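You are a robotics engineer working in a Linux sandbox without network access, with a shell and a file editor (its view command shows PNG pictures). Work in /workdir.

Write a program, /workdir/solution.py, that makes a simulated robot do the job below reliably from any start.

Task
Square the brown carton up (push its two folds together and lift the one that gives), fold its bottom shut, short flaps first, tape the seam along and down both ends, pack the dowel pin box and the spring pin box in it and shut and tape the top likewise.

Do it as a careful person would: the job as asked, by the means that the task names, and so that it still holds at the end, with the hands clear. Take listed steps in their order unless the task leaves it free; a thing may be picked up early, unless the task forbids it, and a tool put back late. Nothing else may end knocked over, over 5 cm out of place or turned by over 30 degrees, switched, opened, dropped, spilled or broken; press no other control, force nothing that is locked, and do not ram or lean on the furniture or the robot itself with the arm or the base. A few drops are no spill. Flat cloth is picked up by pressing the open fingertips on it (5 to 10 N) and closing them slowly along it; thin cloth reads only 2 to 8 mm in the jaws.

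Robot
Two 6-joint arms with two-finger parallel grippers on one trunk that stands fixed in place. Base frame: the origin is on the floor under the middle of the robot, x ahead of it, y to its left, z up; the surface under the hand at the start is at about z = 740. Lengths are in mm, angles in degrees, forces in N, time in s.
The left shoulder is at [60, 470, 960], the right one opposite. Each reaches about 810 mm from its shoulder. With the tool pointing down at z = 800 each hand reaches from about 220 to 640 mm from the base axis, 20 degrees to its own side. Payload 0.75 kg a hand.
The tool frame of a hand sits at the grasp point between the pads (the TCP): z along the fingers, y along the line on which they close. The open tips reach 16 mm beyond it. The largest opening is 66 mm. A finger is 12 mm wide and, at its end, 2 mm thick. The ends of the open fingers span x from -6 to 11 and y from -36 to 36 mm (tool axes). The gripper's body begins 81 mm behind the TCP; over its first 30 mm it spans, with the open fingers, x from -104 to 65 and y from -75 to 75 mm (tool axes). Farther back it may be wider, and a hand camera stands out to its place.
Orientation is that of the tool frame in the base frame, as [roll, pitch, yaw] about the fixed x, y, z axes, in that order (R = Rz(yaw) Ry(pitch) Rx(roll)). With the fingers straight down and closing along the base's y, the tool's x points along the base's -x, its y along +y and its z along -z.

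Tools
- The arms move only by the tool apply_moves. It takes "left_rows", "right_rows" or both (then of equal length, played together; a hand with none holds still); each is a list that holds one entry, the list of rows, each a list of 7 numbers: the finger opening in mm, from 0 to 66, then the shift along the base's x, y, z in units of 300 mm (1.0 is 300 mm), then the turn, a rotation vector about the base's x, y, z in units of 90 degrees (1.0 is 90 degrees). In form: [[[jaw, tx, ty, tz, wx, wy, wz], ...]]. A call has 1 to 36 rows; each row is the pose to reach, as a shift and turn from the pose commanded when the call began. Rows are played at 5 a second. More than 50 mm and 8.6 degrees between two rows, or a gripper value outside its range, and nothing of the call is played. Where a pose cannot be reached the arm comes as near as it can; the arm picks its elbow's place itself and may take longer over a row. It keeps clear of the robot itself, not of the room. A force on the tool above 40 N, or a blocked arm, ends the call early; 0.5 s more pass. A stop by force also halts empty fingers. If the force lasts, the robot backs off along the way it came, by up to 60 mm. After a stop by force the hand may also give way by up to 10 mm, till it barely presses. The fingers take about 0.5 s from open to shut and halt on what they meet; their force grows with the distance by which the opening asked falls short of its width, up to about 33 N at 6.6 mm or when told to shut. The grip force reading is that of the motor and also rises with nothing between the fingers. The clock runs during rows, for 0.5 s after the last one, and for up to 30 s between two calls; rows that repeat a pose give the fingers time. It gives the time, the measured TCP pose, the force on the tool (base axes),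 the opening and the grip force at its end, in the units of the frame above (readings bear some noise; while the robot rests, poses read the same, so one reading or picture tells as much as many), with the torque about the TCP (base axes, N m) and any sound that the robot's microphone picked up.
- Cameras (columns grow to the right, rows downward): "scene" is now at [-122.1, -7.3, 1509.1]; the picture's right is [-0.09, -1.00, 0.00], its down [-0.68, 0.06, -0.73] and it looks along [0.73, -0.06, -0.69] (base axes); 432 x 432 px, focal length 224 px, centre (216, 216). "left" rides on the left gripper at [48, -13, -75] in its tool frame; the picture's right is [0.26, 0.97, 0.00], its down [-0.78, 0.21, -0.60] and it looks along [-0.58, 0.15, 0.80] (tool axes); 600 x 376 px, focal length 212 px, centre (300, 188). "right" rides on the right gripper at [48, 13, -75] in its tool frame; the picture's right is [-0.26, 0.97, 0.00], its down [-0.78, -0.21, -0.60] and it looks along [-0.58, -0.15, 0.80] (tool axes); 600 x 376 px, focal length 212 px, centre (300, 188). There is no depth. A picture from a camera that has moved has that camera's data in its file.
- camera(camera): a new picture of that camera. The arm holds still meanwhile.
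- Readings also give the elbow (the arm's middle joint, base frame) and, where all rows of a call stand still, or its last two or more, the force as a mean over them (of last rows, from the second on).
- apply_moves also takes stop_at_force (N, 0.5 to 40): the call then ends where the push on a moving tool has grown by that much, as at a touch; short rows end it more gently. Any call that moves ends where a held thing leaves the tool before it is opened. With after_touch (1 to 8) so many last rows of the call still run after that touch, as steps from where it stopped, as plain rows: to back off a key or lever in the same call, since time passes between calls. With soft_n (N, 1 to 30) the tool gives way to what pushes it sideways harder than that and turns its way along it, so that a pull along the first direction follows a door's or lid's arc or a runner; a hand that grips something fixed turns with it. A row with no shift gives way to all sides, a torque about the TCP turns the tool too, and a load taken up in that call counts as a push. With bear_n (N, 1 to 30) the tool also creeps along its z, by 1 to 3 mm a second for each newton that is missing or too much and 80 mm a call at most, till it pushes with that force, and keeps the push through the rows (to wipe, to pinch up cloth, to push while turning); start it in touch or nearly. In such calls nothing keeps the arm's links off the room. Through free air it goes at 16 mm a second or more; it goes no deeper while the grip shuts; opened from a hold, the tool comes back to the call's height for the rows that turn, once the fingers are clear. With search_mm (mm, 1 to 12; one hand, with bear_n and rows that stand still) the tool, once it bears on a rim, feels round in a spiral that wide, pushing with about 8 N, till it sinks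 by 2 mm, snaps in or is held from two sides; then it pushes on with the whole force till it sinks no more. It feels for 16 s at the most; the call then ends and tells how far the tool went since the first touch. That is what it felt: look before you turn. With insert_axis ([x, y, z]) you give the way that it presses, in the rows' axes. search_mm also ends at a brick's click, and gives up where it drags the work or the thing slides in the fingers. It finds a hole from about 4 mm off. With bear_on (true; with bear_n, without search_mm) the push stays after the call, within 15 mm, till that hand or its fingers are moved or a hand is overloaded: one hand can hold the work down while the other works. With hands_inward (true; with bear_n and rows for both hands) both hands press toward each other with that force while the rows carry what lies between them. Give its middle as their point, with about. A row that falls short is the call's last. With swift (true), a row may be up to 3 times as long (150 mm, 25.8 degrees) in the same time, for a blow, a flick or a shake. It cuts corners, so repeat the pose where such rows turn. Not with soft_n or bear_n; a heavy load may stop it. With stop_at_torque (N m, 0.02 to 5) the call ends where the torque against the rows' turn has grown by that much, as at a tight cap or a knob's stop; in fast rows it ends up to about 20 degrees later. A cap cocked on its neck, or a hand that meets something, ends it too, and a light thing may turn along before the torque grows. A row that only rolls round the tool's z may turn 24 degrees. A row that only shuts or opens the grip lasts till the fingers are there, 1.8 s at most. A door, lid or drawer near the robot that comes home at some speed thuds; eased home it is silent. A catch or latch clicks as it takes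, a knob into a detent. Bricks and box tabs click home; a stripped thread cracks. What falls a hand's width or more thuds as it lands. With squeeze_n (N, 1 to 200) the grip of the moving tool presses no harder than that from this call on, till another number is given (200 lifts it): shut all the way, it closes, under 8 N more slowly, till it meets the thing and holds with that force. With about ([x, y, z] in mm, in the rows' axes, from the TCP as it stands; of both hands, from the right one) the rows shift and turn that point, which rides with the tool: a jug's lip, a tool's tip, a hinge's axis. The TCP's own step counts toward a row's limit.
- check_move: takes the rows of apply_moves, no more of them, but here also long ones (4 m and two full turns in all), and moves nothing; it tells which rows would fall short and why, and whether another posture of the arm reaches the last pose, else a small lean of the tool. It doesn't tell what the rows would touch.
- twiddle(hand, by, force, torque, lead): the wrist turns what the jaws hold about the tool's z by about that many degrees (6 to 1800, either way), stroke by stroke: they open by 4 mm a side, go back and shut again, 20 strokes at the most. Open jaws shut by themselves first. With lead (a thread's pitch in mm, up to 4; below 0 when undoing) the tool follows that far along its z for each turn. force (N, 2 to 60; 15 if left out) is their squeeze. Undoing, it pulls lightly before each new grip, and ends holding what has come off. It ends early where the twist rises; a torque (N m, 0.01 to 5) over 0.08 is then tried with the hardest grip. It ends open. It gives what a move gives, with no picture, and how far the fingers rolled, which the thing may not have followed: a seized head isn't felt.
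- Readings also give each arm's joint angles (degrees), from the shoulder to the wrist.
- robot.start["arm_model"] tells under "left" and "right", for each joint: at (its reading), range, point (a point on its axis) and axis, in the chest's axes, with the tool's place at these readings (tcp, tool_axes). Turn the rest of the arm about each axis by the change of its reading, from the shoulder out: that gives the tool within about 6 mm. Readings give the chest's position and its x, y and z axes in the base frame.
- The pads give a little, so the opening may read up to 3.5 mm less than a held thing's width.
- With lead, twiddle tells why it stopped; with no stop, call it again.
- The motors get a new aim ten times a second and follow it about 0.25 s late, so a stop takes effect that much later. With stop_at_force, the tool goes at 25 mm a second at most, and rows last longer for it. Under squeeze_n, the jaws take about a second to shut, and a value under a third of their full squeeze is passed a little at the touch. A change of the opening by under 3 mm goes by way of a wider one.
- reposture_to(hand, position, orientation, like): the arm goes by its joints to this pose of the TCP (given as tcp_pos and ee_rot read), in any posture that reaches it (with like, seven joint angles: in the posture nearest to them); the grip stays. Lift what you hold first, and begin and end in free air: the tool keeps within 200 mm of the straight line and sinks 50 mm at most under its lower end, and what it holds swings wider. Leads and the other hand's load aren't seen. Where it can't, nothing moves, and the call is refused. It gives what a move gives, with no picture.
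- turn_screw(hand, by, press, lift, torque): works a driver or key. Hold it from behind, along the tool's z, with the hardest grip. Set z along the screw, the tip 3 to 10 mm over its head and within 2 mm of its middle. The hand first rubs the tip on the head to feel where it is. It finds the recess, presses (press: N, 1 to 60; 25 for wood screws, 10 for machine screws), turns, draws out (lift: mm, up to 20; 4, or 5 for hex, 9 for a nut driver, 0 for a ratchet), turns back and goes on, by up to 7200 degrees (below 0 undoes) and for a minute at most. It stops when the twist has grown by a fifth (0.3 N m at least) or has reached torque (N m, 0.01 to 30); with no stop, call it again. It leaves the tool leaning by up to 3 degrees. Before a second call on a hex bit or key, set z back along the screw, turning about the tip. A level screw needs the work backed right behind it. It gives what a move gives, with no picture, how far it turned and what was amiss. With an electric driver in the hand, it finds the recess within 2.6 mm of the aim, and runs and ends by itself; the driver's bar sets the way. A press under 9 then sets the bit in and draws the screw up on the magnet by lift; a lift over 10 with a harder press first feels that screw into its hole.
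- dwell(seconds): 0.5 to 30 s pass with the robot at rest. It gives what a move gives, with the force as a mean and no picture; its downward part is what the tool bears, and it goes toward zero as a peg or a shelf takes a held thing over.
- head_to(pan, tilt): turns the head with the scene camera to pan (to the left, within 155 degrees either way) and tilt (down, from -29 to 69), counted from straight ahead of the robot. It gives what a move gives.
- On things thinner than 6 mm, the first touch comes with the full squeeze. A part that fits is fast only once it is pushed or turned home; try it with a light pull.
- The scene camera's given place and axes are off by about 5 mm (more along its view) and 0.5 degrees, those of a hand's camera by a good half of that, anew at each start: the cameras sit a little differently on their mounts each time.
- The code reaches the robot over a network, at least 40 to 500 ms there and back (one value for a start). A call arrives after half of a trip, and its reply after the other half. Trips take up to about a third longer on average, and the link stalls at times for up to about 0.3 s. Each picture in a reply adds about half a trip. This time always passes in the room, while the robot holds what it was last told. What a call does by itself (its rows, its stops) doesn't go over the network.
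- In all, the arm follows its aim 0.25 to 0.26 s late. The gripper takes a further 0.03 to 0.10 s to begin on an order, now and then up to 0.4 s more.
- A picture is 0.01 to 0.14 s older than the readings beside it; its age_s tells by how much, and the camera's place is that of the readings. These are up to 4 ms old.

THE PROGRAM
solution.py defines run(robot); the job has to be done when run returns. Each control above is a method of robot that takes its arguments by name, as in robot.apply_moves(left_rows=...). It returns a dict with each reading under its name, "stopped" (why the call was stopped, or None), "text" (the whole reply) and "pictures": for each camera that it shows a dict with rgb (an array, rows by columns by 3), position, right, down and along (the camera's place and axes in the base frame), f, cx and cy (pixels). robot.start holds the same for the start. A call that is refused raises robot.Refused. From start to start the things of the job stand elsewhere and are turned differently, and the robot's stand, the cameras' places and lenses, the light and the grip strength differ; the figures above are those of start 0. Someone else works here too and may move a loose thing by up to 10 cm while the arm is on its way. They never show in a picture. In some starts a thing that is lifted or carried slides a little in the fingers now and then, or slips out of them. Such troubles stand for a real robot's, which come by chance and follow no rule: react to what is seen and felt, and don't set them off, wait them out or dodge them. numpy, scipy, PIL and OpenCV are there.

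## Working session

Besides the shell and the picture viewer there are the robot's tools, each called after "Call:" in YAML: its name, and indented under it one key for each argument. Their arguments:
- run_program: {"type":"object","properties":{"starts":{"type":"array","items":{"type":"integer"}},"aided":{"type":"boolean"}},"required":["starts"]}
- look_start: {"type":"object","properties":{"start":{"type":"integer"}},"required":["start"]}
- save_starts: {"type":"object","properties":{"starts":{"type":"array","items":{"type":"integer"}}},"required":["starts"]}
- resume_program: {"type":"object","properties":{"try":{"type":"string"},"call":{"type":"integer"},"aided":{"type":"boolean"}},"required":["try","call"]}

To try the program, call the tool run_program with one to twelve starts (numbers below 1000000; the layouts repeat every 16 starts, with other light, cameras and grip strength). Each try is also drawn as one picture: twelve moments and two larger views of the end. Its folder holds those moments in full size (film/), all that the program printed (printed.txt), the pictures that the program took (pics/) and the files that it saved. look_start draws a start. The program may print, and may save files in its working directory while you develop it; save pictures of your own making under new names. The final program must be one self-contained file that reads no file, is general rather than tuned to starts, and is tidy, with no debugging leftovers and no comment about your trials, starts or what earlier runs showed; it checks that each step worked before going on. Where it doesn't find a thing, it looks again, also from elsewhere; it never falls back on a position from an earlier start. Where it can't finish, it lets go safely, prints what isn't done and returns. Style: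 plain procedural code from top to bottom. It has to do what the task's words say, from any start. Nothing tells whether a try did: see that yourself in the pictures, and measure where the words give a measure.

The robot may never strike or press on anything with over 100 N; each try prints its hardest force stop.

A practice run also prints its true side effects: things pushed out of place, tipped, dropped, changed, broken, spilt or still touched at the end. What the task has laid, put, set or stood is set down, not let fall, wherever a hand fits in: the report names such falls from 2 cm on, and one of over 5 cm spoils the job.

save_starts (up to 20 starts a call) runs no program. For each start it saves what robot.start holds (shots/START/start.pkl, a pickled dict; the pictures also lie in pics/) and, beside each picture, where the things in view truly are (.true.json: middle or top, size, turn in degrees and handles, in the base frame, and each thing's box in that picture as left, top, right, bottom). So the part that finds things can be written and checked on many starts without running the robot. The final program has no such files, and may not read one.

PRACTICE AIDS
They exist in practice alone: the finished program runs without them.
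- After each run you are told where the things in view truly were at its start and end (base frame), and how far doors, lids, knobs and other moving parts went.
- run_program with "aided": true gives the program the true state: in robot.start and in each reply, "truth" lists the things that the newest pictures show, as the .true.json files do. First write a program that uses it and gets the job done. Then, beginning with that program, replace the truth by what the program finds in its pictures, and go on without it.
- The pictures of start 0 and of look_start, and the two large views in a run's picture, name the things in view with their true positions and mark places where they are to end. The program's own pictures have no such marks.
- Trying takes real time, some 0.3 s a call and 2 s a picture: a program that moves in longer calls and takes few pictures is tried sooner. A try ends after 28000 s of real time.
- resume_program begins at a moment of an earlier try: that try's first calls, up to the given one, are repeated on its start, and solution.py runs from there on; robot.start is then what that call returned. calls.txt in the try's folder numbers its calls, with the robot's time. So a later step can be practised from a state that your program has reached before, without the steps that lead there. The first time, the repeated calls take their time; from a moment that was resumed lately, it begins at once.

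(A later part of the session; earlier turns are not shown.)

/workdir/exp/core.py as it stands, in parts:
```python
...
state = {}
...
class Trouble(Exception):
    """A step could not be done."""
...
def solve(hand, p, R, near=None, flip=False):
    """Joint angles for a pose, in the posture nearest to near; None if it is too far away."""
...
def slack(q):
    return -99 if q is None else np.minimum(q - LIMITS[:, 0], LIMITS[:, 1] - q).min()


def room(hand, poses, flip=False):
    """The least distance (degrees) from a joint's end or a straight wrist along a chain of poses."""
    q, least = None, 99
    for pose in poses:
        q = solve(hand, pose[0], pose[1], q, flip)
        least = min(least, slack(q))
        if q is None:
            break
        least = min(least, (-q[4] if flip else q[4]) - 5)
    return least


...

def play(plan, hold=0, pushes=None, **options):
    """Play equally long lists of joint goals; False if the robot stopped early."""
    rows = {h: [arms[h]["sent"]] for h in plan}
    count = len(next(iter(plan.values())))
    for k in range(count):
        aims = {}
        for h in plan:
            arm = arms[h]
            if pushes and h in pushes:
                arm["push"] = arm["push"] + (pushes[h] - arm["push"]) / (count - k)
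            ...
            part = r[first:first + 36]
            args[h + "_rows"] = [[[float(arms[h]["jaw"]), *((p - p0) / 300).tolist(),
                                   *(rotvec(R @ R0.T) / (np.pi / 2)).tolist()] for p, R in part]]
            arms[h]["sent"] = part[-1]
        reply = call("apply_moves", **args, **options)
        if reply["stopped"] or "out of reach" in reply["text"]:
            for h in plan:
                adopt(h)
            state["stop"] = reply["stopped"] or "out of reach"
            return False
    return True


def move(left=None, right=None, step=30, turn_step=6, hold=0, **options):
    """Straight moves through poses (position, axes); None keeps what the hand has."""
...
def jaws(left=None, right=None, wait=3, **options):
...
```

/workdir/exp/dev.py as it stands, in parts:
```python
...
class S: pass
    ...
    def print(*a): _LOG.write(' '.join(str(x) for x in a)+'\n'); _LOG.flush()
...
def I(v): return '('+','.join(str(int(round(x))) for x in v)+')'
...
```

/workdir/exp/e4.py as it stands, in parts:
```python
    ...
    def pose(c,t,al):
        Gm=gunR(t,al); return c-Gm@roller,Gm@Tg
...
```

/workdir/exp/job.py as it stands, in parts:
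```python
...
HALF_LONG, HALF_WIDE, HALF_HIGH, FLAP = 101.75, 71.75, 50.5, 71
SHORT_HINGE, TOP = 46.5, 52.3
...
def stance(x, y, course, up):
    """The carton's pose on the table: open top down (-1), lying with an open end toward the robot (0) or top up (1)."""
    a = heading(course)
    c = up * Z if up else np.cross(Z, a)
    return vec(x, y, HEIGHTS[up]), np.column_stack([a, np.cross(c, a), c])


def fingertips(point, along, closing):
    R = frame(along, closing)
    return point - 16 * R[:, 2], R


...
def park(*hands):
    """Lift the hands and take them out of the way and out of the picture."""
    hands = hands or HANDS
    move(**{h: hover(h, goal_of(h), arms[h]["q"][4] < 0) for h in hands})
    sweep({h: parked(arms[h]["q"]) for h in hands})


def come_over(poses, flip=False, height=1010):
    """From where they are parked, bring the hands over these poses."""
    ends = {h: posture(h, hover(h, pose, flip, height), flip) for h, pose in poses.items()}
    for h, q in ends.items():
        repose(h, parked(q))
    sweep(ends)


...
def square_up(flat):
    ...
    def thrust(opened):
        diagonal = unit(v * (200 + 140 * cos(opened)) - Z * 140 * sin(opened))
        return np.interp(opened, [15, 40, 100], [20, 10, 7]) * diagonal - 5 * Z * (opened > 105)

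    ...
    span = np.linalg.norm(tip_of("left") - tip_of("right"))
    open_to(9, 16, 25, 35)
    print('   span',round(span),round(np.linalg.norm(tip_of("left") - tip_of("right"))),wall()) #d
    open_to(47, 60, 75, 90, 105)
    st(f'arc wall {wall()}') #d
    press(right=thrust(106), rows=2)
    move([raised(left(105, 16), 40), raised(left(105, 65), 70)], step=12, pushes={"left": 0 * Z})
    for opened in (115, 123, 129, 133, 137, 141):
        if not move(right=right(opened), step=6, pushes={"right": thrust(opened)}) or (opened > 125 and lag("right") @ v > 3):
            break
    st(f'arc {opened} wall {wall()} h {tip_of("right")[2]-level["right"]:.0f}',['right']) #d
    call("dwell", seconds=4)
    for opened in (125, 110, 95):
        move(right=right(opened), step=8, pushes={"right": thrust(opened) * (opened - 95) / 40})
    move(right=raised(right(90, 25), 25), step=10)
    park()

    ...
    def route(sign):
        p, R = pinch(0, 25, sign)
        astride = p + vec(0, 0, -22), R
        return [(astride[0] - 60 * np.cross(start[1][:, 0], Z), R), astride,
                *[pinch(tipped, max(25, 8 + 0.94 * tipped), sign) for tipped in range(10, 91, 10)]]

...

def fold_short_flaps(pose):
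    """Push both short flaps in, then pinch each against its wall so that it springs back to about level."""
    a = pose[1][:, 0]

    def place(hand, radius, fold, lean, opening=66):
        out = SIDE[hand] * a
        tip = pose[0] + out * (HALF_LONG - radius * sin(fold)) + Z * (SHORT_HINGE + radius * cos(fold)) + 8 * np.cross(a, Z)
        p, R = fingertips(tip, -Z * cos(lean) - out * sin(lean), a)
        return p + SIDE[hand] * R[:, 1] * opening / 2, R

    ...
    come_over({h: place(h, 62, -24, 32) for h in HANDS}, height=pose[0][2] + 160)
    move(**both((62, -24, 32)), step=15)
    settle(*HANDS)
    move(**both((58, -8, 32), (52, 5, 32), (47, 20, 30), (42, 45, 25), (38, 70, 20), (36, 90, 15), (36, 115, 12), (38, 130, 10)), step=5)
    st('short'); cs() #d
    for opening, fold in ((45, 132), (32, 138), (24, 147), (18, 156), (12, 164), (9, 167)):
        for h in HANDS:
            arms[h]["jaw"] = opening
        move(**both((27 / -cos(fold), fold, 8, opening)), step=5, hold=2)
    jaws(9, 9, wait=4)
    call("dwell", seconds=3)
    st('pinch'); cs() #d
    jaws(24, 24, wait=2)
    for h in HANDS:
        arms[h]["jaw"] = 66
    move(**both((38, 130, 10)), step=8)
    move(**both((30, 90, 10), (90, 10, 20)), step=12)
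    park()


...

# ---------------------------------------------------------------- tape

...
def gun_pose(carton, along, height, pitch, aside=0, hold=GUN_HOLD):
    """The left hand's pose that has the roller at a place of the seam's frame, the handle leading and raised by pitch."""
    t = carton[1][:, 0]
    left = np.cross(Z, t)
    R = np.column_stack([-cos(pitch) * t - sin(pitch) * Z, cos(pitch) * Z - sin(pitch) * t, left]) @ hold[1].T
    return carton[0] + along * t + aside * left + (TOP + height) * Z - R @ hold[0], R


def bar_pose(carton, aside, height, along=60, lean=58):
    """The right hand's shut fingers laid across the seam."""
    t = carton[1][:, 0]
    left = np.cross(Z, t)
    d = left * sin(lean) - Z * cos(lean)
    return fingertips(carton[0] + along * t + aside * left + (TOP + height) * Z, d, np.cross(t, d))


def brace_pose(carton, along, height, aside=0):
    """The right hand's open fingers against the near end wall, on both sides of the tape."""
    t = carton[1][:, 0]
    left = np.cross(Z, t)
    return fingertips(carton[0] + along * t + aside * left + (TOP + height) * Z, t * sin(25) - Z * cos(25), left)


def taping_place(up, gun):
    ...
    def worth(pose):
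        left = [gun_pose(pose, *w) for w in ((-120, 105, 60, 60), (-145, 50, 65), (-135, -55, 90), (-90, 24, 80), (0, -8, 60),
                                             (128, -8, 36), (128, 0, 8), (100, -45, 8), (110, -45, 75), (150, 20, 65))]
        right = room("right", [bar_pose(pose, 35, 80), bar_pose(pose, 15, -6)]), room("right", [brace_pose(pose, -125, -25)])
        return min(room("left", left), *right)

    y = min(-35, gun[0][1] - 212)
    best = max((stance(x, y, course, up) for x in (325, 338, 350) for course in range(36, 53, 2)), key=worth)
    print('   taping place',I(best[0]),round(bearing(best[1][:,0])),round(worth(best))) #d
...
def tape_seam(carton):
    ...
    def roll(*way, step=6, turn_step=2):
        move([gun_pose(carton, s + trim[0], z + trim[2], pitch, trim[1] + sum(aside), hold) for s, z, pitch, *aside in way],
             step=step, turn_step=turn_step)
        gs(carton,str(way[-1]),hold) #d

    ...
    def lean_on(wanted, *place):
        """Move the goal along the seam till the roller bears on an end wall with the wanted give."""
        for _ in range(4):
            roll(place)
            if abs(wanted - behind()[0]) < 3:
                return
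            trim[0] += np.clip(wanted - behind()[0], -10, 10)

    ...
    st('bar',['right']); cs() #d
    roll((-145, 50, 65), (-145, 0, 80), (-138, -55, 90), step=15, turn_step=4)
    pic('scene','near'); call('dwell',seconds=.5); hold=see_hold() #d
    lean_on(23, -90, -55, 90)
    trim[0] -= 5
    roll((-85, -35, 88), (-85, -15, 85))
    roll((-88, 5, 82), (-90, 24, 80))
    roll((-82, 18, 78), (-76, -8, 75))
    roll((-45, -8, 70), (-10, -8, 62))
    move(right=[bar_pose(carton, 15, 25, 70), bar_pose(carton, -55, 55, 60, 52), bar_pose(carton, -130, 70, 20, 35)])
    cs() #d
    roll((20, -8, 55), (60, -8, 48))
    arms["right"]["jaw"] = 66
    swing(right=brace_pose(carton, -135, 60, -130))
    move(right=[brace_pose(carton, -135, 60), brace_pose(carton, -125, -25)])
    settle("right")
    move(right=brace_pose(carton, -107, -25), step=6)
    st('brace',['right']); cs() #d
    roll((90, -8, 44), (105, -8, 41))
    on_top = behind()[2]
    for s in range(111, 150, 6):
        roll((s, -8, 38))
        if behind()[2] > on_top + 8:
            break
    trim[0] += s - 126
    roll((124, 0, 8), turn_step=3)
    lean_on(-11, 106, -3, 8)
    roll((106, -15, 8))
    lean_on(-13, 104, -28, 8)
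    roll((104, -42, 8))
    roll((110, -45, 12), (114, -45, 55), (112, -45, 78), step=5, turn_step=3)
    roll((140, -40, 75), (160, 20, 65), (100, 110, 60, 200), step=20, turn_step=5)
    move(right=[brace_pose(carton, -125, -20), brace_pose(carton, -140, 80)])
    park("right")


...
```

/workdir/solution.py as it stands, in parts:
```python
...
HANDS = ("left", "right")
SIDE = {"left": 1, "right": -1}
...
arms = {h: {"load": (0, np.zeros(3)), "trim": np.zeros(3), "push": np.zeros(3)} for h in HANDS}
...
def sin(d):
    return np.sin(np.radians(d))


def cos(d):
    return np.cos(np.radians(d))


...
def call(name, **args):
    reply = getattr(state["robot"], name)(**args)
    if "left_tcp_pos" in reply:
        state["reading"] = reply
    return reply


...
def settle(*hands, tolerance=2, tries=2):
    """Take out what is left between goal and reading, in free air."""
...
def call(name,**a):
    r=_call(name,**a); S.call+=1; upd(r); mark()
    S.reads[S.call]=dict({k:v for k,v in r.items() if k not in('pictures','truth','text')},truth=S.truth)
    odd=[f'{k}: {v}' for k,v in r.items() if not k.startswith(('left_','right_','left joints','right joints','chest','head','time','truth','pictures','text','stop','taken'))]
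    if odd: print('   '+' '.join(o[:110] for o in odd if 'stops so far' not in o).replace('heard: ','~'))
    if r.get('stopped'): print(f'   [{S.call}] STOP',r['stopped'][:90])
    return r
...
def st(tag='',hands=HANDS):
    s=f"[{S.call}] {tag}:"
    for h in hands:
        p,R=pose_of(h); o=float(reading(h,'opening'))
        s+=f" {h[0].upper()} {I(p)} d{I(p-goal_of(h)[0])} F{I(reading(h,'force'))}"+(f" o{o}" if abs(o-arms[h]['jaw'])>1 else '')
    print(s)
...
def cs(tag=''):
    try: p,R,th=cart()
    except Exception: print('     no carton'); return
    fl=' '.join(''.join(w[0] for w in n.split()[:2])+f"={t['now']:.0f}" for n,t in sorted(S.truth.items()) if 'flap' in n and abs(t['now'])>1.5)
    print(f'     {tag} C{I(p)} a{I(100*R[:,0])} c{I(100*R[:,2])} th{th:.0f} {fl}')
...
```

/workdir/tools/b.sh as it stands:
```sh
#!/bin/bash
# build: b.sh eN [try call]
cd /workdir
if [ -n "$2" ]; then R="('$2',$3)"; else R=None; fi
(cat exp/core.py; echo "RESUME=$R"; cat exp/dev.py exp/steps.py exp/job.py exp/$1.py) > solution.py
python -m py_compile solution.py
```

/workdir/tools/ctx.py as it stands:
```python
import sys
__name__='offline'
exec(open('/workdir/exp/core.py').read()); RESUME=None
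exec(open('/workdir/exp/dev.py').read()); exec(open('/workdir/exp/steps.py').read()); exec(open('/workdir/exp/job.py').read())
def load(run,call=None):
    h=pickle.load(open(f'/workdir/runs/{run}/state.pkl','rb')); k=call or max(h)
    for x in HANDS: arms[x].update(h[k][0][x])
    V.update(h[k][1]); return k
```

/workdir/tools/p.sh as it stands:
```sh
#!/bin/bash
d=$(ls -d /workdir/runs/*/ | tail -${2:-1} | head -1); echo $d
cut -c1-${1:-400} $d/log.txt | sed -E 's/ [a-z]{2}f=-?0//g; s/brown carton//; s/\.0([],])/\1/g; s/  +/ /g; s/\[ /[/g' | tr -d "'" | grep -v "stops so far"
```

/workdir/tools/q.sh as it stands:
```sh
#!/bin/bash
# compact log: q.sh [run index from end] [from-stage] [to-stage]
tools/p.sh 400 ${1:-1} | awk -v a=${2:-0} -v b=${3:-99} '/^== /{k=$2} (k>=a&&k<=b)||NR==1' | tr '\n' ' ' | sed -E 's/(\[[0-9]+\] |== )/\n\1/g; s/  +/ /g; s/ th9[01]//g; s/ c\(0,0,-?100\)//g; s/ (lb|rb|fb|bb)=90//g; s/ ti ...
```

```bash
cd /workdir; cat > tools/t2.py <<'EOF'
exec(open('/workdir/tools/ctx.py').read())
def chain(h,P,flip=False):
    q=None; o=[]
    for p in P:
        q=solve(h,p[0],p[1],q,flip)
        if q is None: return -99,-99
        o.append((q[2],slack(q),q[4]))
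    o=np.array(o); return o[:,0].min(),min(o[:,1].min(),o[:,2].min()-5)
for up in(-1,1):
  for y in (-110,-75,-35,0,25,50):
    R=[]
    for x in (300,312,325,338,350):
        for c in range(26,62,2):
            p=stance(x,y,c,up)
            near=chain('left',[gun_pose(p,*w) for w in((-100,-55,90),(-88,5,82),(-90,24,80),(0,-8,60))])
            far=chain('left',[gun_pose(p,*w) for w in((0,-8,60),(128,-8,36),(124,0,8),(104,-45,8),(110,-45,75))])
            bar=chain('right',[bar_pose(p,30,30,10),bar_pose(p,15,-6,10)]); br=chain('right',[brace_pose(p,-110,-25)])
            R.append((min(near[0],far[0],bar[0]+15,br[0]+15,*[v[1]*8 for v in(near,far,bar,br)]),x,c,near,far,bar,br))
    for xs in((300,312),(325,),(338,350)):
        b=max(r for r in R if r[1] in xs); print(up,y,I(b[:3]),*[I(v) for v in b[3:]])
EOF
python tools/t2.py
```

```text
-1 -110 (35,300,34) (35,17) (47,8) (103,44) (135,31)
-1 -110 (25,325,36) (25,7) (43,5) (96,40) (134,28)
-1 -110 (0,338,36) (18,0) (32,1) (93,38) (133,28)
-1 -75 (54,300,34) (54,36) (54,11) (97,41) (128,33)
-1 -75 (49,325,36) (49,31) (50,9) (90,37) (128,30)
-1 -75 (45,338,38) (45,27) (51,9) (86,34) (127,28)
-1 -35 (66,300,36) (67,38) (66,16) (88,36) (121,34)
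-1 -35 (62,325,38) (64,39) (62,14) (81,32) (120,31)
-1 -35 (61,338,40) (61,38) (63,15) (76,29) (120,30)
-1 0 (75,300,40) (75,35) (80,22) (77,30) (115,33)
-1 0 (72,325,42) (72,36) (77,21) (69,26) (115,32)
-1 0 (71,338,42) (71,37) (72,19) (65,24) (114,31)
-1 25 (81,300,42) (81,35) (86,25) (69,26) (111,34)
-1 25 (77,325,42) (79,37) (77,21) (62,22) (109,33)
-1 25 (73,338,42) (78,38) (73,19) (58,20) (108,33)
-1 50 (78,300,40) (88,38) (82,23) (63,23) (104,37)
-1 50 (71,325,40) (86,37) (73,19) (56,19) (102,37)
-1 50 (66,338,40) (85,37) (68,17) (51,17) (101,37)
1 -110 (47,300,40) (47,23) (69,8) (101,33) (142,14)
1 -110 (41,325,42) (41,20) (66,7) (94,30) (141,11)
1 -110 (39,338,42) (39,19) (61,5) (91,28) (139,11)
1 -75 (64,300,40) (64,25) (73,10) (96,31) (135,16)
1 -75 (60,325,42) (60,26) (70,9) (88,27) (134,14)
1 -75 (56,338,42) (59,27) (65,7) (85,25) (133,13)
1 -35 (77,300,40) (78,25) (77,12) (88,27) (127,20)
1 -35 (74,325,42) (75,26) (74,11) (80,23) (126,17)
1 -35 (72,338,44) (72,25) (75,11) (75,20) (126,16)
1 0 (85,300,44) (85,23) (89,17) (77,21) (121,20)
1 0 (82,325,46) (82,23) (86,16) (68,17) (120,18)
1 0 (79,338,46) (81,24) (82,14) (64,15) (119,18)
1 25 (85,300,42) (93,26) (85,16) (72,19) (115,24)
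1 25 (78,325,44) (90,27) (82,14) (63,15) (114,22)
1 25 (74,338,44) (89,28) (77,12) (59,13) (113,21)
1 50 (81,300,40) (99,29) (81,14) (67,17) (108,27)
1 50 (72,325,40) (97,27) (72,10) (59,13) (106,27)
1 50 (67,338,42) (95,28) (73,11) (52,10) (106,25)
```

```bash
cd /workdir; python - <<'EOF'
import re
c=open('exp/core.py').read()
c=c.replace('''def room(hand, poses, flip=False):
    """The least distance (degrees) from a joint's end or a straight wrist along a chain of poses."""''','''def room(hand, poses, flip=False):
    """The least distance (degrees) from a joint's end, a straight wrist or a stretched elbow along a chain of poses."""''')
c=c.replace("least = min(least, (-q[4] if flip else q[4]) - 5)","least = min(least, (-q[4] if flip else q[4]) - 5, (q[2] - 24) / 4)")
c=c.replace('''def play(plan, hold=0, pushes=None, **options):
    """Play equally long lists of joint goals; False if the robot stopped early."""''','''def play(plan, hold=0, pushes=None, may_stop=False, **options):
    """Play equally long lists of joint goals; False if the robot stopped early and that was allowed."""''')
c=c.replace('''            state["stop"] = reply["stopped"] or "out of reach"
            return False''','''            if may_stop:
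                return False
            raise Trouble(reply["stopped"] or "a pose was out of reach")''')
open('exp/core.py','w').write(c)
j=open('exp/job.py').read()
j=j.replace('pushes={"right": thrust(opened)}) or','pushes={"right": thrust(opened)}, may_stop=True) or')
j=j.replace("step=5, hold=2)\n    jaws(9, 9, wait=4)","step=5, hold=2, may_stop=True)\n    jaws(9, 9, wait=4, may_stop=True)")
j=j.replace("jaws(24, 24, wait=2)","jaws(24, 24, wait=2, may_stop=True)")
j=j.replace("def bar_pose(carton, aside, height, along=60, lean=58)","def bar_pose(carton, aside, height, along=22, lean=58)")
j=j.replace('''        left = [gun_pose(pose, *w) for w in ((-120, 105, 60, 60), (-145, 50, 65), (-135, -55, 90), (-90, 24, 80), (0, -8, 60),
                                             (128, -8, 36), (128, 0, 8), (100, -45, 8), (110, -45, 75), (150, 20, 65))]
        right = room("right", [bar_pose(pose, 35, 80), bar_pose(pose, 15, -6)]), room("right", [brace_pose(pose, -125, -25)])
        return min(room("left", left), *right)

    y = min(-35, gun[0][1] - 212)
    best = max((stance(x, y, course, up) for x in (325, 338, 350) for course in range(36, 53, 2)), key=worth)''','''        left = [gun_pose(pose, *w) for w in ((-120, -55, 90), (-90, 24, 80), (0, -8, 60), (128, -8, 36), (124, 0, 8),
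                                             (104, -45, 8), (110, -45, 75))]
        return min(room("left", left), room("right", [bar_pose(pose, 30, 30), bar_pose(pose, 15, -6)]) + 3)

    y = min(5, gun[0][1] - 215)
    best = max((stance(315 if up < 0 else 335, y, course, up) for course in range(30, 53)), key=worth)''')
j=j.replace('''    roll((-45, -8, 70), (-10, -8, 62))
    move(right=[bar_pose(carton, 15, 25, 70), bar_pose(carton, -55, 55, 60, 52), bar_pose(carton, -130, 70, 20, 35)])''','''    roll((-45, -8, 72), (-16, -8, 68))
    move(right=[bar_pose(carton, 15, 25, 34), bar_pose(carton, -55, 55, 40, 52), bar_pose(carton, -130, 70, 20, 35)])''')
open('exp/job.py','w').write(j)
EOF
grep -n "left the tool" -r runs/07*/log.txt | cut -c1-160 | head -5
tools/b.sh m1 runs/072_start0 110
```

```text
runs/072_start0/log.txt:17:   [84] STOP stopped in row 3 (left hand): the held thing left the tool; the commanded pose is now the 
runs/072_start0/log.txt:18:   [85] STOP stopped in row 2 (left hand): the held thing left the tool; the commanded pose is now the 
runs/072_start0/log.txt:19:   [86] STOP stopped in row 3 (left hand): the held thing left the tool; the commanded pose is now the 
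runs/072_start0/log.txt:20:   [87] STOP stopped in row 2 (right hand): the held thing left the tool; the commanded pose is now the
```

Call:
resume_program:
  try: "runs/072_start0"
  call: 110
  aided: true

```text
start 0: the program ran to its end; ended at 620 s after 238 calls; force stops 1, the hardest at 45 N; side effects: spring pin box is still touched; pin carton right top is still touched; picture: runs/075_start0/film.png
truly, at the start (base frame, mm): dowel pin box middle [597.0, 88.0, 757.0], turned 96.0 degrees; brown carton inside top [357.0, -32.0, 813.0], turned -101.0 degrees; spring pin box middle [580.0, -133.0, 757.0], turned 153.0 degrees; brown carton back wall middle [374.0, -177.0, 751.0], turned to 178.0 degrees (shut 90.0, open 0.0); brown carton back top flap middle [459.0, -194.0, 751.0], turned to 0.0 degrees (shut 90.0, open 0.0); brown carton back bottom flap middle [289.0, -161.0, 751.0], turned to 0.0 degrees (shut 90.0, open 0.0); red tape gun middle [415.0, 239.0, 769.0], turned 2.0 degrees; brown carton left bottom flap middle [326.0, 5.0, 748.0], turned to 0.0 degrees (shut 90.0, open 0.0); brown carton left wall middle [407.0, -10.0, 748.0], turned to 2.0 degrees (shut 90.0, open 0.0); brown carton front bottom flap middle [316.0, -24.0, 742.0], turned to 0.0 degrees (shut 90.0, open 0.0); brown carton front top flap middle [486.0, -56.0, 742.0], turned to 0.0 degrees (shut 90.0, open 0.0); brown carton left top flap middle [487.0, -26.0, 748.0], turned to 0.0 degrees (shut 90.0, open 0.0)
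truly, at the end (base frame, mm): brown carton middle [412.0, 11.0, 792.0], turned -82.0 degrees; dowel pin box middle [341.0, -10.0, 761.0], turned -170.0 degrees; brown carton inside top [341.0, 1.0, 748.0], turned -82.0 degrees; spring pin box middle [350.0, -22.0, 823.0], turned 8.0 degrees; brown carton right top flap middle [355.0, -99.0, 875.0], turned to 6.2 degrees (shut 90.0, open 0.0); brown carton back wall middle [271.0, -15.0, 792.0], turned to 92.7 degrees (shut 90.0, open 0.0); brown carton front top flap middle [421.0, 12.0, 878.0], turned to -14.1 degrees (shut 90.0, open 0.0); brown carton right wall middle [356.0, -103.0, 792.0], turned to 87.3 degrees (shut 90.0, open 0.0); brown carton right bottom flap middle [349.0, -68.0, 747.0], turned to 92.1 degrees (shut 90.0, open 0.0); brown carton left top flap middle [332.0, 76.0, 866.0], turned to 41.1 degrees (shut 90.0, open 0.0); brown carton front bottom flap middle [377.0, 6.0, 742.0], turned to 90.3 degrees (shut 90.0, open 0.0); brown carton back bottom flap middle [306.0, -10.0, 742.0], turned to 89.9 degrees (shut 90.0, open 0.0); brown carton back top flap middle [242.0, -19.0, 863.0], turned to -55.9 degrees (shut 90.0, open 0.0); brown carton left bottom flap middle [334.0, 64.0, 748.0], turned to 94.0 degrees (shut 90.0, open 0.0); brown carton left wall middle [328.0, 99.0, 792.0], turned to 87.3 degrees (shut 90.0, open 0.0); red tape gun middle [422.0, 229.0, 769.0], turned 0.0 degrees
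truly, parts that move: brown carton back wall turns from 90 (shut) to 0 (open) degrees: 178 at the start, 78 to 178 on the way, 92.7 at the end; brown carton back top flap turns from 90 (shut) to 0 (open) degrees: 0 at the start, -100 to 6.8 on the way, -55.9 at the end; brown carton back bottom flap turns from 90 (shut) to 0 (open) degrees: 0 at the start, -5.5 to 90.8 on the way, 89.9 at the end; brown carton left bottom flap turns from 90 (shut) to 0 (open) degrees: 0 at the start, 0 to 163.6 on the way, 94 at the end; brown carton left wall turns from 90 (shut) to 0 (open) degrees: 2 at the start, 2 to 89.9 on the way, 87.3 at the end; brown carton front bottom flap turns from 90 (shut) to 0 (open) degrees: 0 at the start, 0 to 90.5 on the way, 90.3 at the end; brown carton front top flap turns from 90 (shut) to 0 (open) degrees: 0 at the start, -37.4 to 2.3 on the way, -14.1 at the end; brown carton left top flap turns from 90 (shut) to 0 (open) degrees: 0 at the start, 0 to 77 on the way, 41.1 at the end
```

```bash
cd /workdir; tools/q.sh 1 | cut -c1-260 | head -70
```

```text
/workdir/runs/075_start0/ resume C(340,-51,861) a(-11,99,0) bb=50 fb=47 lb=97 rb=99 
== 5 slew @112 taping place (315,4,862) 40 13 room [10, 22] [0 F17 g218 w(0,0,2)] [3 F2 g218 th87 w(0,0,5)] [6 F8 g218 th87 w(0,0,7)] [9 F3 g221 th87 w(0,0,7)] [10 F1 g221 th87 w(0,0,6)] (3,-4,-1) slewed C(317,0,861) a(69,72,0) th87 bb=50 fb=47 lb=97 rb=99 
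== 6 tape @136 
[143] gun: L (371,223,762) d(-1,4,0) F(-1,-1,6) o21.9 lifted 21.8 18.2 (141,44,129)(-1,0,5) lifted 21.7 32.7 (141,47,129)(-3,0,3) 
[148] (-120, 105, 60, 60) felt(-120,60,104) true(-125,61,105) al60 gz(0,-4) hold (134,15,136)(2,-3,1) 
[155] bar: R (327,22,929) d(-4,6,13) F(3,5,13) C(317,0,861) a(69,72,0) th87 bb=87 bt=4 lb=97 rb=99 
[156] (-138, -55, 90) felt(-138,0,-56) true(-131,4,-57) al91 gz(0,1) hold (138,21,135)(1,-2,2) 
[159] (-90, -55, 90) felt(-108,6,-55) true(-117,4,-56) al85 gz(0,0) 
[160] (-90, -55, 90) felt(-105,5,-55) true(-115,5,-55) al85 gz(-2,0) ~rip, rip 
[161] (-85, -15, 85) felt(-104,3,-15) true(-116,2,-13) al79 gz(-1,0) 
[162] (-90, 24, 80) felt(-89,-1,25) true(-96,-2,27) al79 gz(-2,0) ~rip 
[163] (-76, -8, 75) felt(-79,-3,8) true(-86,-3,12) al72 gz(-1,-1) ~rip, rip 
[164] (-16, -8, 68) felt(-42,0,8) true(-46,-7,13) al64 gz(-3,-2) C(325,1,861) a(69,72,0) th87 rb=99 ~rip, rip, rip, rip 
[166] (60, -8, 48) felt(51,-5,6) true(46,-7,11) al44 gz(-4,0) 
[170] brace: R (237,-82,903) d(-1,0,0) F(-4,-10,-2) C(325,1,861) a(69,72,0) th87 rb=99 ~rip, rip 
[171] (105, -8, 41) felt(99,-4,6) true(93,-6,12) al37 gz(-4,0) 
[172] (111, -8, 38) felt(106,-4,5) true(99,-7,11) al34 gz(-3,0) 
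[173] (117, -8, 38) felt(110,-4,5) true(101,-7,9) al33 gz(-3,0) 
[174] (123, -8, 38) felt(117,-4,5) true(103,-5,6) al34 gz(-3,0) 
[175] (129, -8, 38) felt(130,0,-7) true(125,-3,-2) al36 gz(-3,0) 
[176] (124, 0, 8) felt(127,0,0) true(125,-2,0) al8 gz(-2,0) 
[177] (106, -3, 8) felt(112,0,3) true(111,4,4) al7 gz(-2,0) 
[178] (106, -3, 8) felt(108,-3,4) true(110,8,6) al7 gz(-2,0) 
[179] (106, -3, 8) felt(107,-3,4) true(109,9,5) al7 gz(-2,0) 
[180] (106, -15, 8) felt(107,-7,3) true(109,7,5) al5 gz(-2,0) 
[181] (104, -28, 8) felt(107,-10,-5) true(109,8,5) al1 gz(-2,2) 
[182] (104, -42, 8) felt(107,-11,-14) true(108,7,7) al-3 gz(-1,2) 
[184] (112, -45, 78) felt(95,-15,-7) true(60,45,15) al64 gz(-9,15) ~snap 
[185] (100, 110, 60, 200) felt(92,200,111) true(89,250,124) al59 gz(4,11) taped C(327,-5,861) a(59,81,0) th87 rb=98 ape gun:(422,229,769) yaw0 
== 7 slew @200 room [13, 22] [0 F13 g216 th87 w(0,0,5)] [3 F-3 g217 th87 w(0,0,5)] [6 F3 g218 th87 w(0,0,4)] [8 F3 g218 th87 w(0,0,4)] (-16,-2,-1) back C(330,-63,861) a(-4,100,0) 
== 8 lie @222 room [15, 20] [0 F30 g214 w(0,0,1)] [3 F15 g214 w(1,0,3)] [6 F20 g213 w(1,0,6)] [9 F18 g213 w(3,0,7)] [12 F16 g213 w(6,-1,6)] [14 F16 g212 w(4,0,5)] (0,2,8) lying C(358,-62,814) a(-10,99,0) c(-99,-10,0) th87 
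== 9 up @250 room False [-57, -25, 11, -57] (95,18,132,-97,58,66) (46,37,67,17,64,-49) 
[255] hook: R (282,-75,927) d(-1,0,-1) F(0,-2,-9) C(365,-62,820) a(-10,99,0) c(-99,-10,13) th87 
[256] shut: R (282,-74,930) d(0,1,1) F(-1,0,0) o2.1 C(357,-62,831) a(-14,99,-5) c(-93,-11,34) th87 
[259] : R (327,-48,969) d(-1,2,0) F(-5,-10,-2) o2.4 C(361,-54,847) a(-12,99,-9) c(-75,-3,66) th87 
[263] : R (384,-28,925) d(1,-1,1) F(-10,-12,-2) o2.4 C(330,-41,808) a(-9,99,-6) c(-15,4,99) th87 
[264] end: R (411,-26,906) d(-1,1,4) F(-12,-14,1) o2.4 C(338,-40,798) a(-10,99,-4) c(2,4,100) th87 up C(338,-40,793) a(-11,99,0) c(1,0,100) th87 rb=98 
== 10 spread @270 spread C(353,-40,793) a(-19,98,0) th87 bt=-56 ft=-19 lb=96 rb=97 
== 11 dowel @282 (597,88,774) 
[289] raked: L (512,116,790) d(3,2,3) F(14,-10,4) C(353,-40,793) a(-19,98,0) th87 bt=-56 ft=-19 lb=96 rb=97 (513,113,774) 
[302] shut: L (510,118,773) d(-2,1,-2) F(-12,11,4) o44.7 (509,113,757) yaw102 (580,-133,757) yaw153 
[307] enter: L (343,-12,909) d(-1,-1,-1) F(-2,3,-2) o44.7 (340,-18,893) yaw-171 tilt4 (580,-133,757) yaw153 C(353,-40,793) a(-19,98,0) th87 bt=-56 ft=-19 lb=96 rb=97 
[309] (30, 70): L (344,-11,854) d(1,0,-1) F(2,-4,0) o44.7 (342,-17,837) yaw-170 tilt4 (580,-133,757) yaw153 C(353,-40,793) a(-19,98,0) th87 bt=-56 ft=-19 lb=96 rb=97 
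[310] (30, 35): L (347,-15,842) d(3,-4,22) F(7,-13,22) o44.7 (344,-22,825) yaw-171 tilt5 (580,-133,757) yaw153 C(353,-39,795) a(-19,98,-2) c(0,2,100) th87 bt=-56 ft=-19 lb=96 lt=6 rb=97 
[311] (30, 12): L (347,-20,821) d(4,-8,24) F(2,-8,20) o44.7 (345,-26,805) yaw-170 tilt6 (580,-133,757) yaw153 C(347,-17,823) a(-17,92,-34) c(-9,33,94) th87 bt=-56 ft=-19 lb=95 lt=58 rb=96 rt=-9 
[312] (26, 5): L (346,-14,795) d(1,1,5) F(-11,20,7) o44.7 (343,-20,778) yaw-170 tilt4 (580,-133,757) yaw153 C(343,-7,804) a(-12,98,-13) c(-2,12,99) th87 bt=-56 ft=-19 lb=94 lt=76 rb=95 
[313] (26, -2): L (346,-15,794) d(2,1,11) F(-11,19,14) o44.7 (344,-21,778) yaw-170 tilt4 (580,-133,757) yaw153 C(343,-8,804) a(-12,98,-12) c(-2,12,99) th87 bt=-56 ft=-19 lb=94 lt=76 rb=94 (341,-10,761) yaw-170 tilt1 (580,-133,757) yaw153 C(342,-2,793) a(-14,99
== 12 spring @319 (580,-133,774) 
[326] raked: R (518,-116,794) d(5,-5,6) F(18,11,5) C(342,-2,793) a(-14,99,0) th87 bt=-56 ft=-14 lb=94 lt=41 rb=92 (514,-114,774) 
[339] shut: R (516,-114,772) d(-1,1,-3) F(-9,-7,4) o45.6 (341,-10,761) yaw-170 tilt1 (514,-115,757) yaw153 
[344] enter: R (343,-32,910) d(1,0,0) F(-10,-16,-4) o45.5 (341,-10,761) yaw-170 tilt1 (348,-34,894) yaw8 tilt5 C(341,-2,793) a(-14,99,0) th87 bt=-56 ft=-14 lb=94 lt=41 rb=92 
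[346] (30, 70): R (343,-34,855) d(1,-1,0) F(2,4,2) o45.5 (341,-10,761) yaw-170 tilt1 (348,-35,839) yaw8 tilt4 C(341,-2,793) a(-14,99,0) th87 bt=-56 ft=-14 lb=94 lt=41 rb=92 
[347] (30, 35): R (344,-29,836) d(3,4,16) F(2,7,23) o45.5 (341,-10,761) yaw-170 (349,-30,821) yaw8 tilt4 C(342,-2,792) a(-14,99,0) th87 bt=-56 ft=-14 lb=94 lt=41 rb=92 
[348] STOP stopped in row 3 (right hand): the force on the tool passed its limit at 45 N (the reading EXC move:return play({h: p[1:] for h, p in plan.items()}, hold, **opt | play:ok=_play(*a,**k); mark(); return ok | play:raise Trouble(reply["stopped"] or "a p
```

View /workdir/runs/075_start0/film.png

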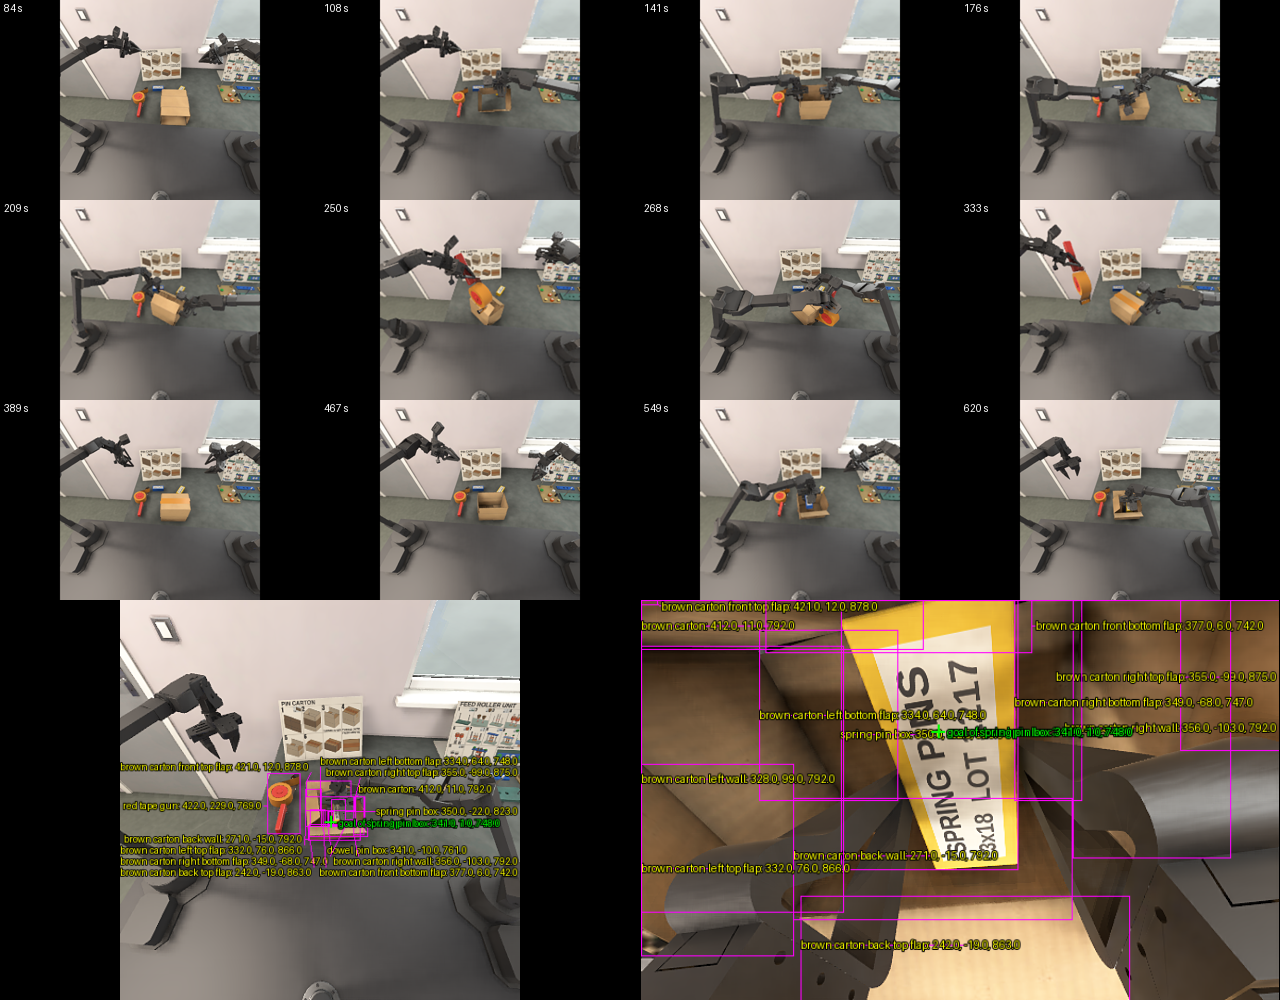

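```bash
cd /workdir; ls runs/075_start0/; cat tools/zoom.py
```

```text
00_resume_scene.png
01_slewed_scene.png
02_wait_scene.png
03_near_scene.png
04_taped_scene.png
05_back_scene.png
06_lying_scene.png
07_up_scene.png
08_spread_scene.png
10_pre_left.png
11_enter_left.png
12_packed_scene.png
14_pre_right.png
15_enter_right.png
calls.txt
film
film.png
log.txt
pics
printed.txt
reads.pkl
rec.pkl
solution.py
state.pkl
import sys,cv2,numpy as np,glob
# zoom.py run x0 y0 w h scale cols [pattern]
d=sys.argv[1] if sys.argv[1]!='-' else sorted(glob.glob('/workdir/runs/*/'))[-1]
x,y,w,h,s,c=[int(a) for a in sys.argv[2:8]]
F=sorted(glob.glob(d+'/'+(sys.argv[8] if len(sys.argv)>8 else '[0-9]*_scene.png'))); I=[]
for f in F:
    a=cv2.resize(cv2.imread(f)[y:y+h,x:x+w],None,fx=s,fy=s,interpolation=cv2.INTER_CUBIC); cv2.putText(a,f.split('/')[-1][:-4],(2,14),0,.5,(0,255,255)); I.append(a)
I+=[I[0]*0]*(-len(I)%c)
cv2.imwrite('/workdir/view/a.png',np.vstack([np.hstack(I[i:i+c]) for i in range(0,len(I),c)]))
```

```bash
cd /workdir; python tools/zoom.py - 130 160 170 130 3 3 '0[245678]*_scene.png'
```

```text
(no output)
```

View /workdir/view/a.png

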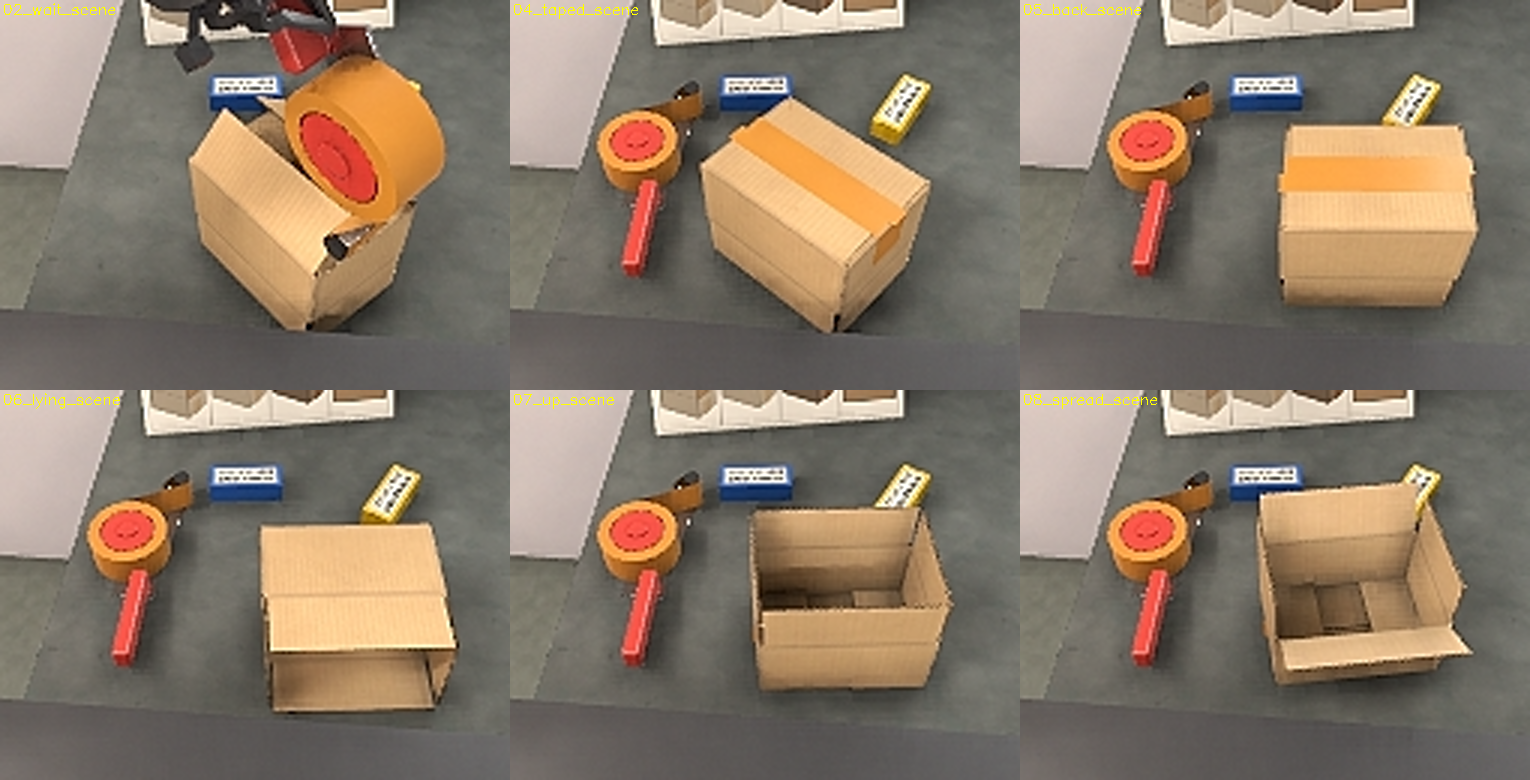

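```bash
cd /workdir
python - <<'EOF'
j=open('exp/job.py').read()
a=j.index('def fold_short_flaps'); b=j.index('# ---------------------------------------------------------------- tape')
j=j[:a]+'''def short_flap_pose(hand, pose, radius, fold, lean, opening=66):
    """The inner one of the open fingers on a short flap that is folded inward by so many degrees."""
    a = pose[1][:, 0]
    out = SIDE[hand] * a
    tip = pose[0] + out * (HALF_LONG - radius * sin(fold)) + Z * (SHORT_HINGE + radius * cos(fold)) + 8 * np.cross(a, Z)
    p, R = fingertips(tip, -Z * cos(lean) - out * sin(lean), a)
    return p + SIDE[hand] * R[:, 1] * opening / 2, R


def long_flap_pose(hand, pose, radius, fold, lean):
    """Shut fingertips on a long flap that is folded inward by so many degrees."""
    a = pose[1][:, 0]
    out = SIDE[hand] * np.cross(a, Z)
    along = -Z - out * np.tan(np.radians(lean)) - 0.7 * SIDE[hand] * a
    tip = pose[0] + out * (HALF_WIDE - radius * sin(fold)) + Z * (HALF_HIGH + radius * cos(fold))
    return fingertips(tip, along, np.cross(along, -out))


def flap_routes(place, pose, way, right_way=None):
    return {h: [place(h, pose, *w) for w in ways] for h, ways in zip(HANDS, (way, right_way or way))}


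def begin_at(routes, jaw, height):
    """Bring both hands down to the first poses of their routes."""
    first = {h: route[0] for h, route in routes.items()}
    jaws(jaw, jaw, wait=0)
    come_over(first, height=height)
    move(**first, step=15)
    settle(*HANDS)


def fold_short_flaps(pose):
    """Push both short flaps in, then pinch each against its wall so that it springs back to about level."""
    def both(*way):
        return flap_routes(short_flap_pose, pose, way)

    begin_at(both((66, -40, 32)), 66, pose[0][2] + 160)
    move(**both((60, -22, 32), (58, -8, 32), (52, 5, 32), (47, 20, 30), (42, 45, 25), (38, 70, 20), (36, 90, 15), (36, 115, 12),
                (38, 130, 10)), step=5)
    st('short'); cs() #d
    for opening, fold in ((45, 132), (32, 138), (24, 147), (18, 156), (12, 164), (9, 167)):
        for h in HANDS:
            arms[h]["jaw"] = opening
        move(**both((27 / -cos(fold), fold, 8, opening)), step=5, hold=2, may_stop=True)
    jaws(9, 9, wait=4, may_stop=True)
    call("dwell", seconds=3)
    st('pinch'); cs() #d
    jaws(24, 24, wait=2, may_stop=True)
    for h in HANDS:
        arms[h]["jaw"] = 66
    move(**both((38, 130, 10)), step=8, may_stop=True)
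    move(**both((30, 90, 10), (90, 10, 20)), step=12)
    park()


def fold_long_flaps(pose):
    """Raise the long flaps if they are spread, and fold them in."""
    far = [(68, -42, 30), (68, -42, 30), (66, -40, 28), (60, -22, 25)]
    near = [(86, -72, 40), (62, -68, 40), (58, -48, 34), (60, -26, 27)]
    fold = [(58, -8, 25), (54, 5, 25), (51, 20, 25), (49, 32, 24), (47, 45, 22), (45, 70, 20), (44, 90, 20), (44, 100, 20)]
    routes = flap_routes(long_flap_pose, pose, far + fold, near + fold)
    begin_at(routes, 0, pose[0][2] + 160)
    move(**routes, step=5)
    call("dwell", seconds=2)
    st('long'); cs() #d
    move(**flap_routes(long_flap_pose, pose, [(50, 60, 20), (110, 10, 20)]), step=12)
    park()


def spread_flaps(pose):
    """Bend the top flaps outward, the near one far, so that a hand fits into the carton."""
    routes = flap_routes(short_flap_pose, pose, [(58, 32, 8), (52, 5, 8), (52, -20, 5), (52, -45, 5)])
    begin_at(routes, 66, 1000)
    move(**routes, step=6)
    call("dwell", seconds=2)
    move(**flap_routes(short_flap_pose, pose, [(52, -20, 5), (55, 5, 8), (110, 5, 12)]), step=10)
    park()
    cs() #d
    near = [(62, 25, 5), (56, 5, 5), (54, -10, 5), (52, -20, 5), (50, -32, 5), (50, -45, 3), (50, -58, 3), (50, -70, 0),
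            (50, -85, 0), (50, -100, 0), (50, -112, 0)]
    back = [(50, -85, 0), (50, -60, 3), (52, -30, 3), (55, -5, 5), (90, 5, 5)]
    routes, returns = (flap_routes(long_flap_pose, pose, [(r, max(fold, -45), 5) for r, fold, _ in way], way) for way in (near, back))
    begin_at(routes, 0, 1000)
    move(**routes, step=6)
    call("dwell", seconds=3)
    move(**returns, step=8)
    park()


'''+j[b:]
j=j.replace('''    roll((124, 0, 8), turn_step=3)
    lean_on(-11, 106, -3, 8)
    roll((106, -15, 8))
    lean_on(-13, 104, -28, 8)
    roll((104, -42, 8))
    roll((110, -45, 12), (114, -45, 55), (112, -45, 78), step=5, turn_step=3)''','''    roll((122, -6, 20), (120, -17, 8), turn_step=3)
    lean_on(-11, 104, -17, 8)
    lean_on(-13, 102, -32, 8)
    roll((102, -52, 8))
    roll((108, -55, 12), (112, -52, 55), (112, -50, 78), step=5, turn_step=3)''')
open('exp/job.py','w').write(j)
EOF
git status 2>/dev/null | head -1; grep -n "out = SIDE\[hand\] \* np.cross" runs/075_start0/solution.py; grep -n "def spread_long_flaps" -A6 runs/075_start0/solution.py
```

```text
756:    out = SIDE[hand] * np.cross(Z, a)
779:def spread_long_flaps(pose):
780-    """Bend the long top flaps outward, the near one far, so that a hand fits into the carton."""
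781-    def both(*way):
782-        return {"left": [long_flap_pose("left", pose, *w) for w in way],
783-                "right": [long_flap_pose("right", pose, r, max(fold, -45), 5) for r, fold, _ in way]}
784-
785-    jaws(0, 0, wait=0)
```

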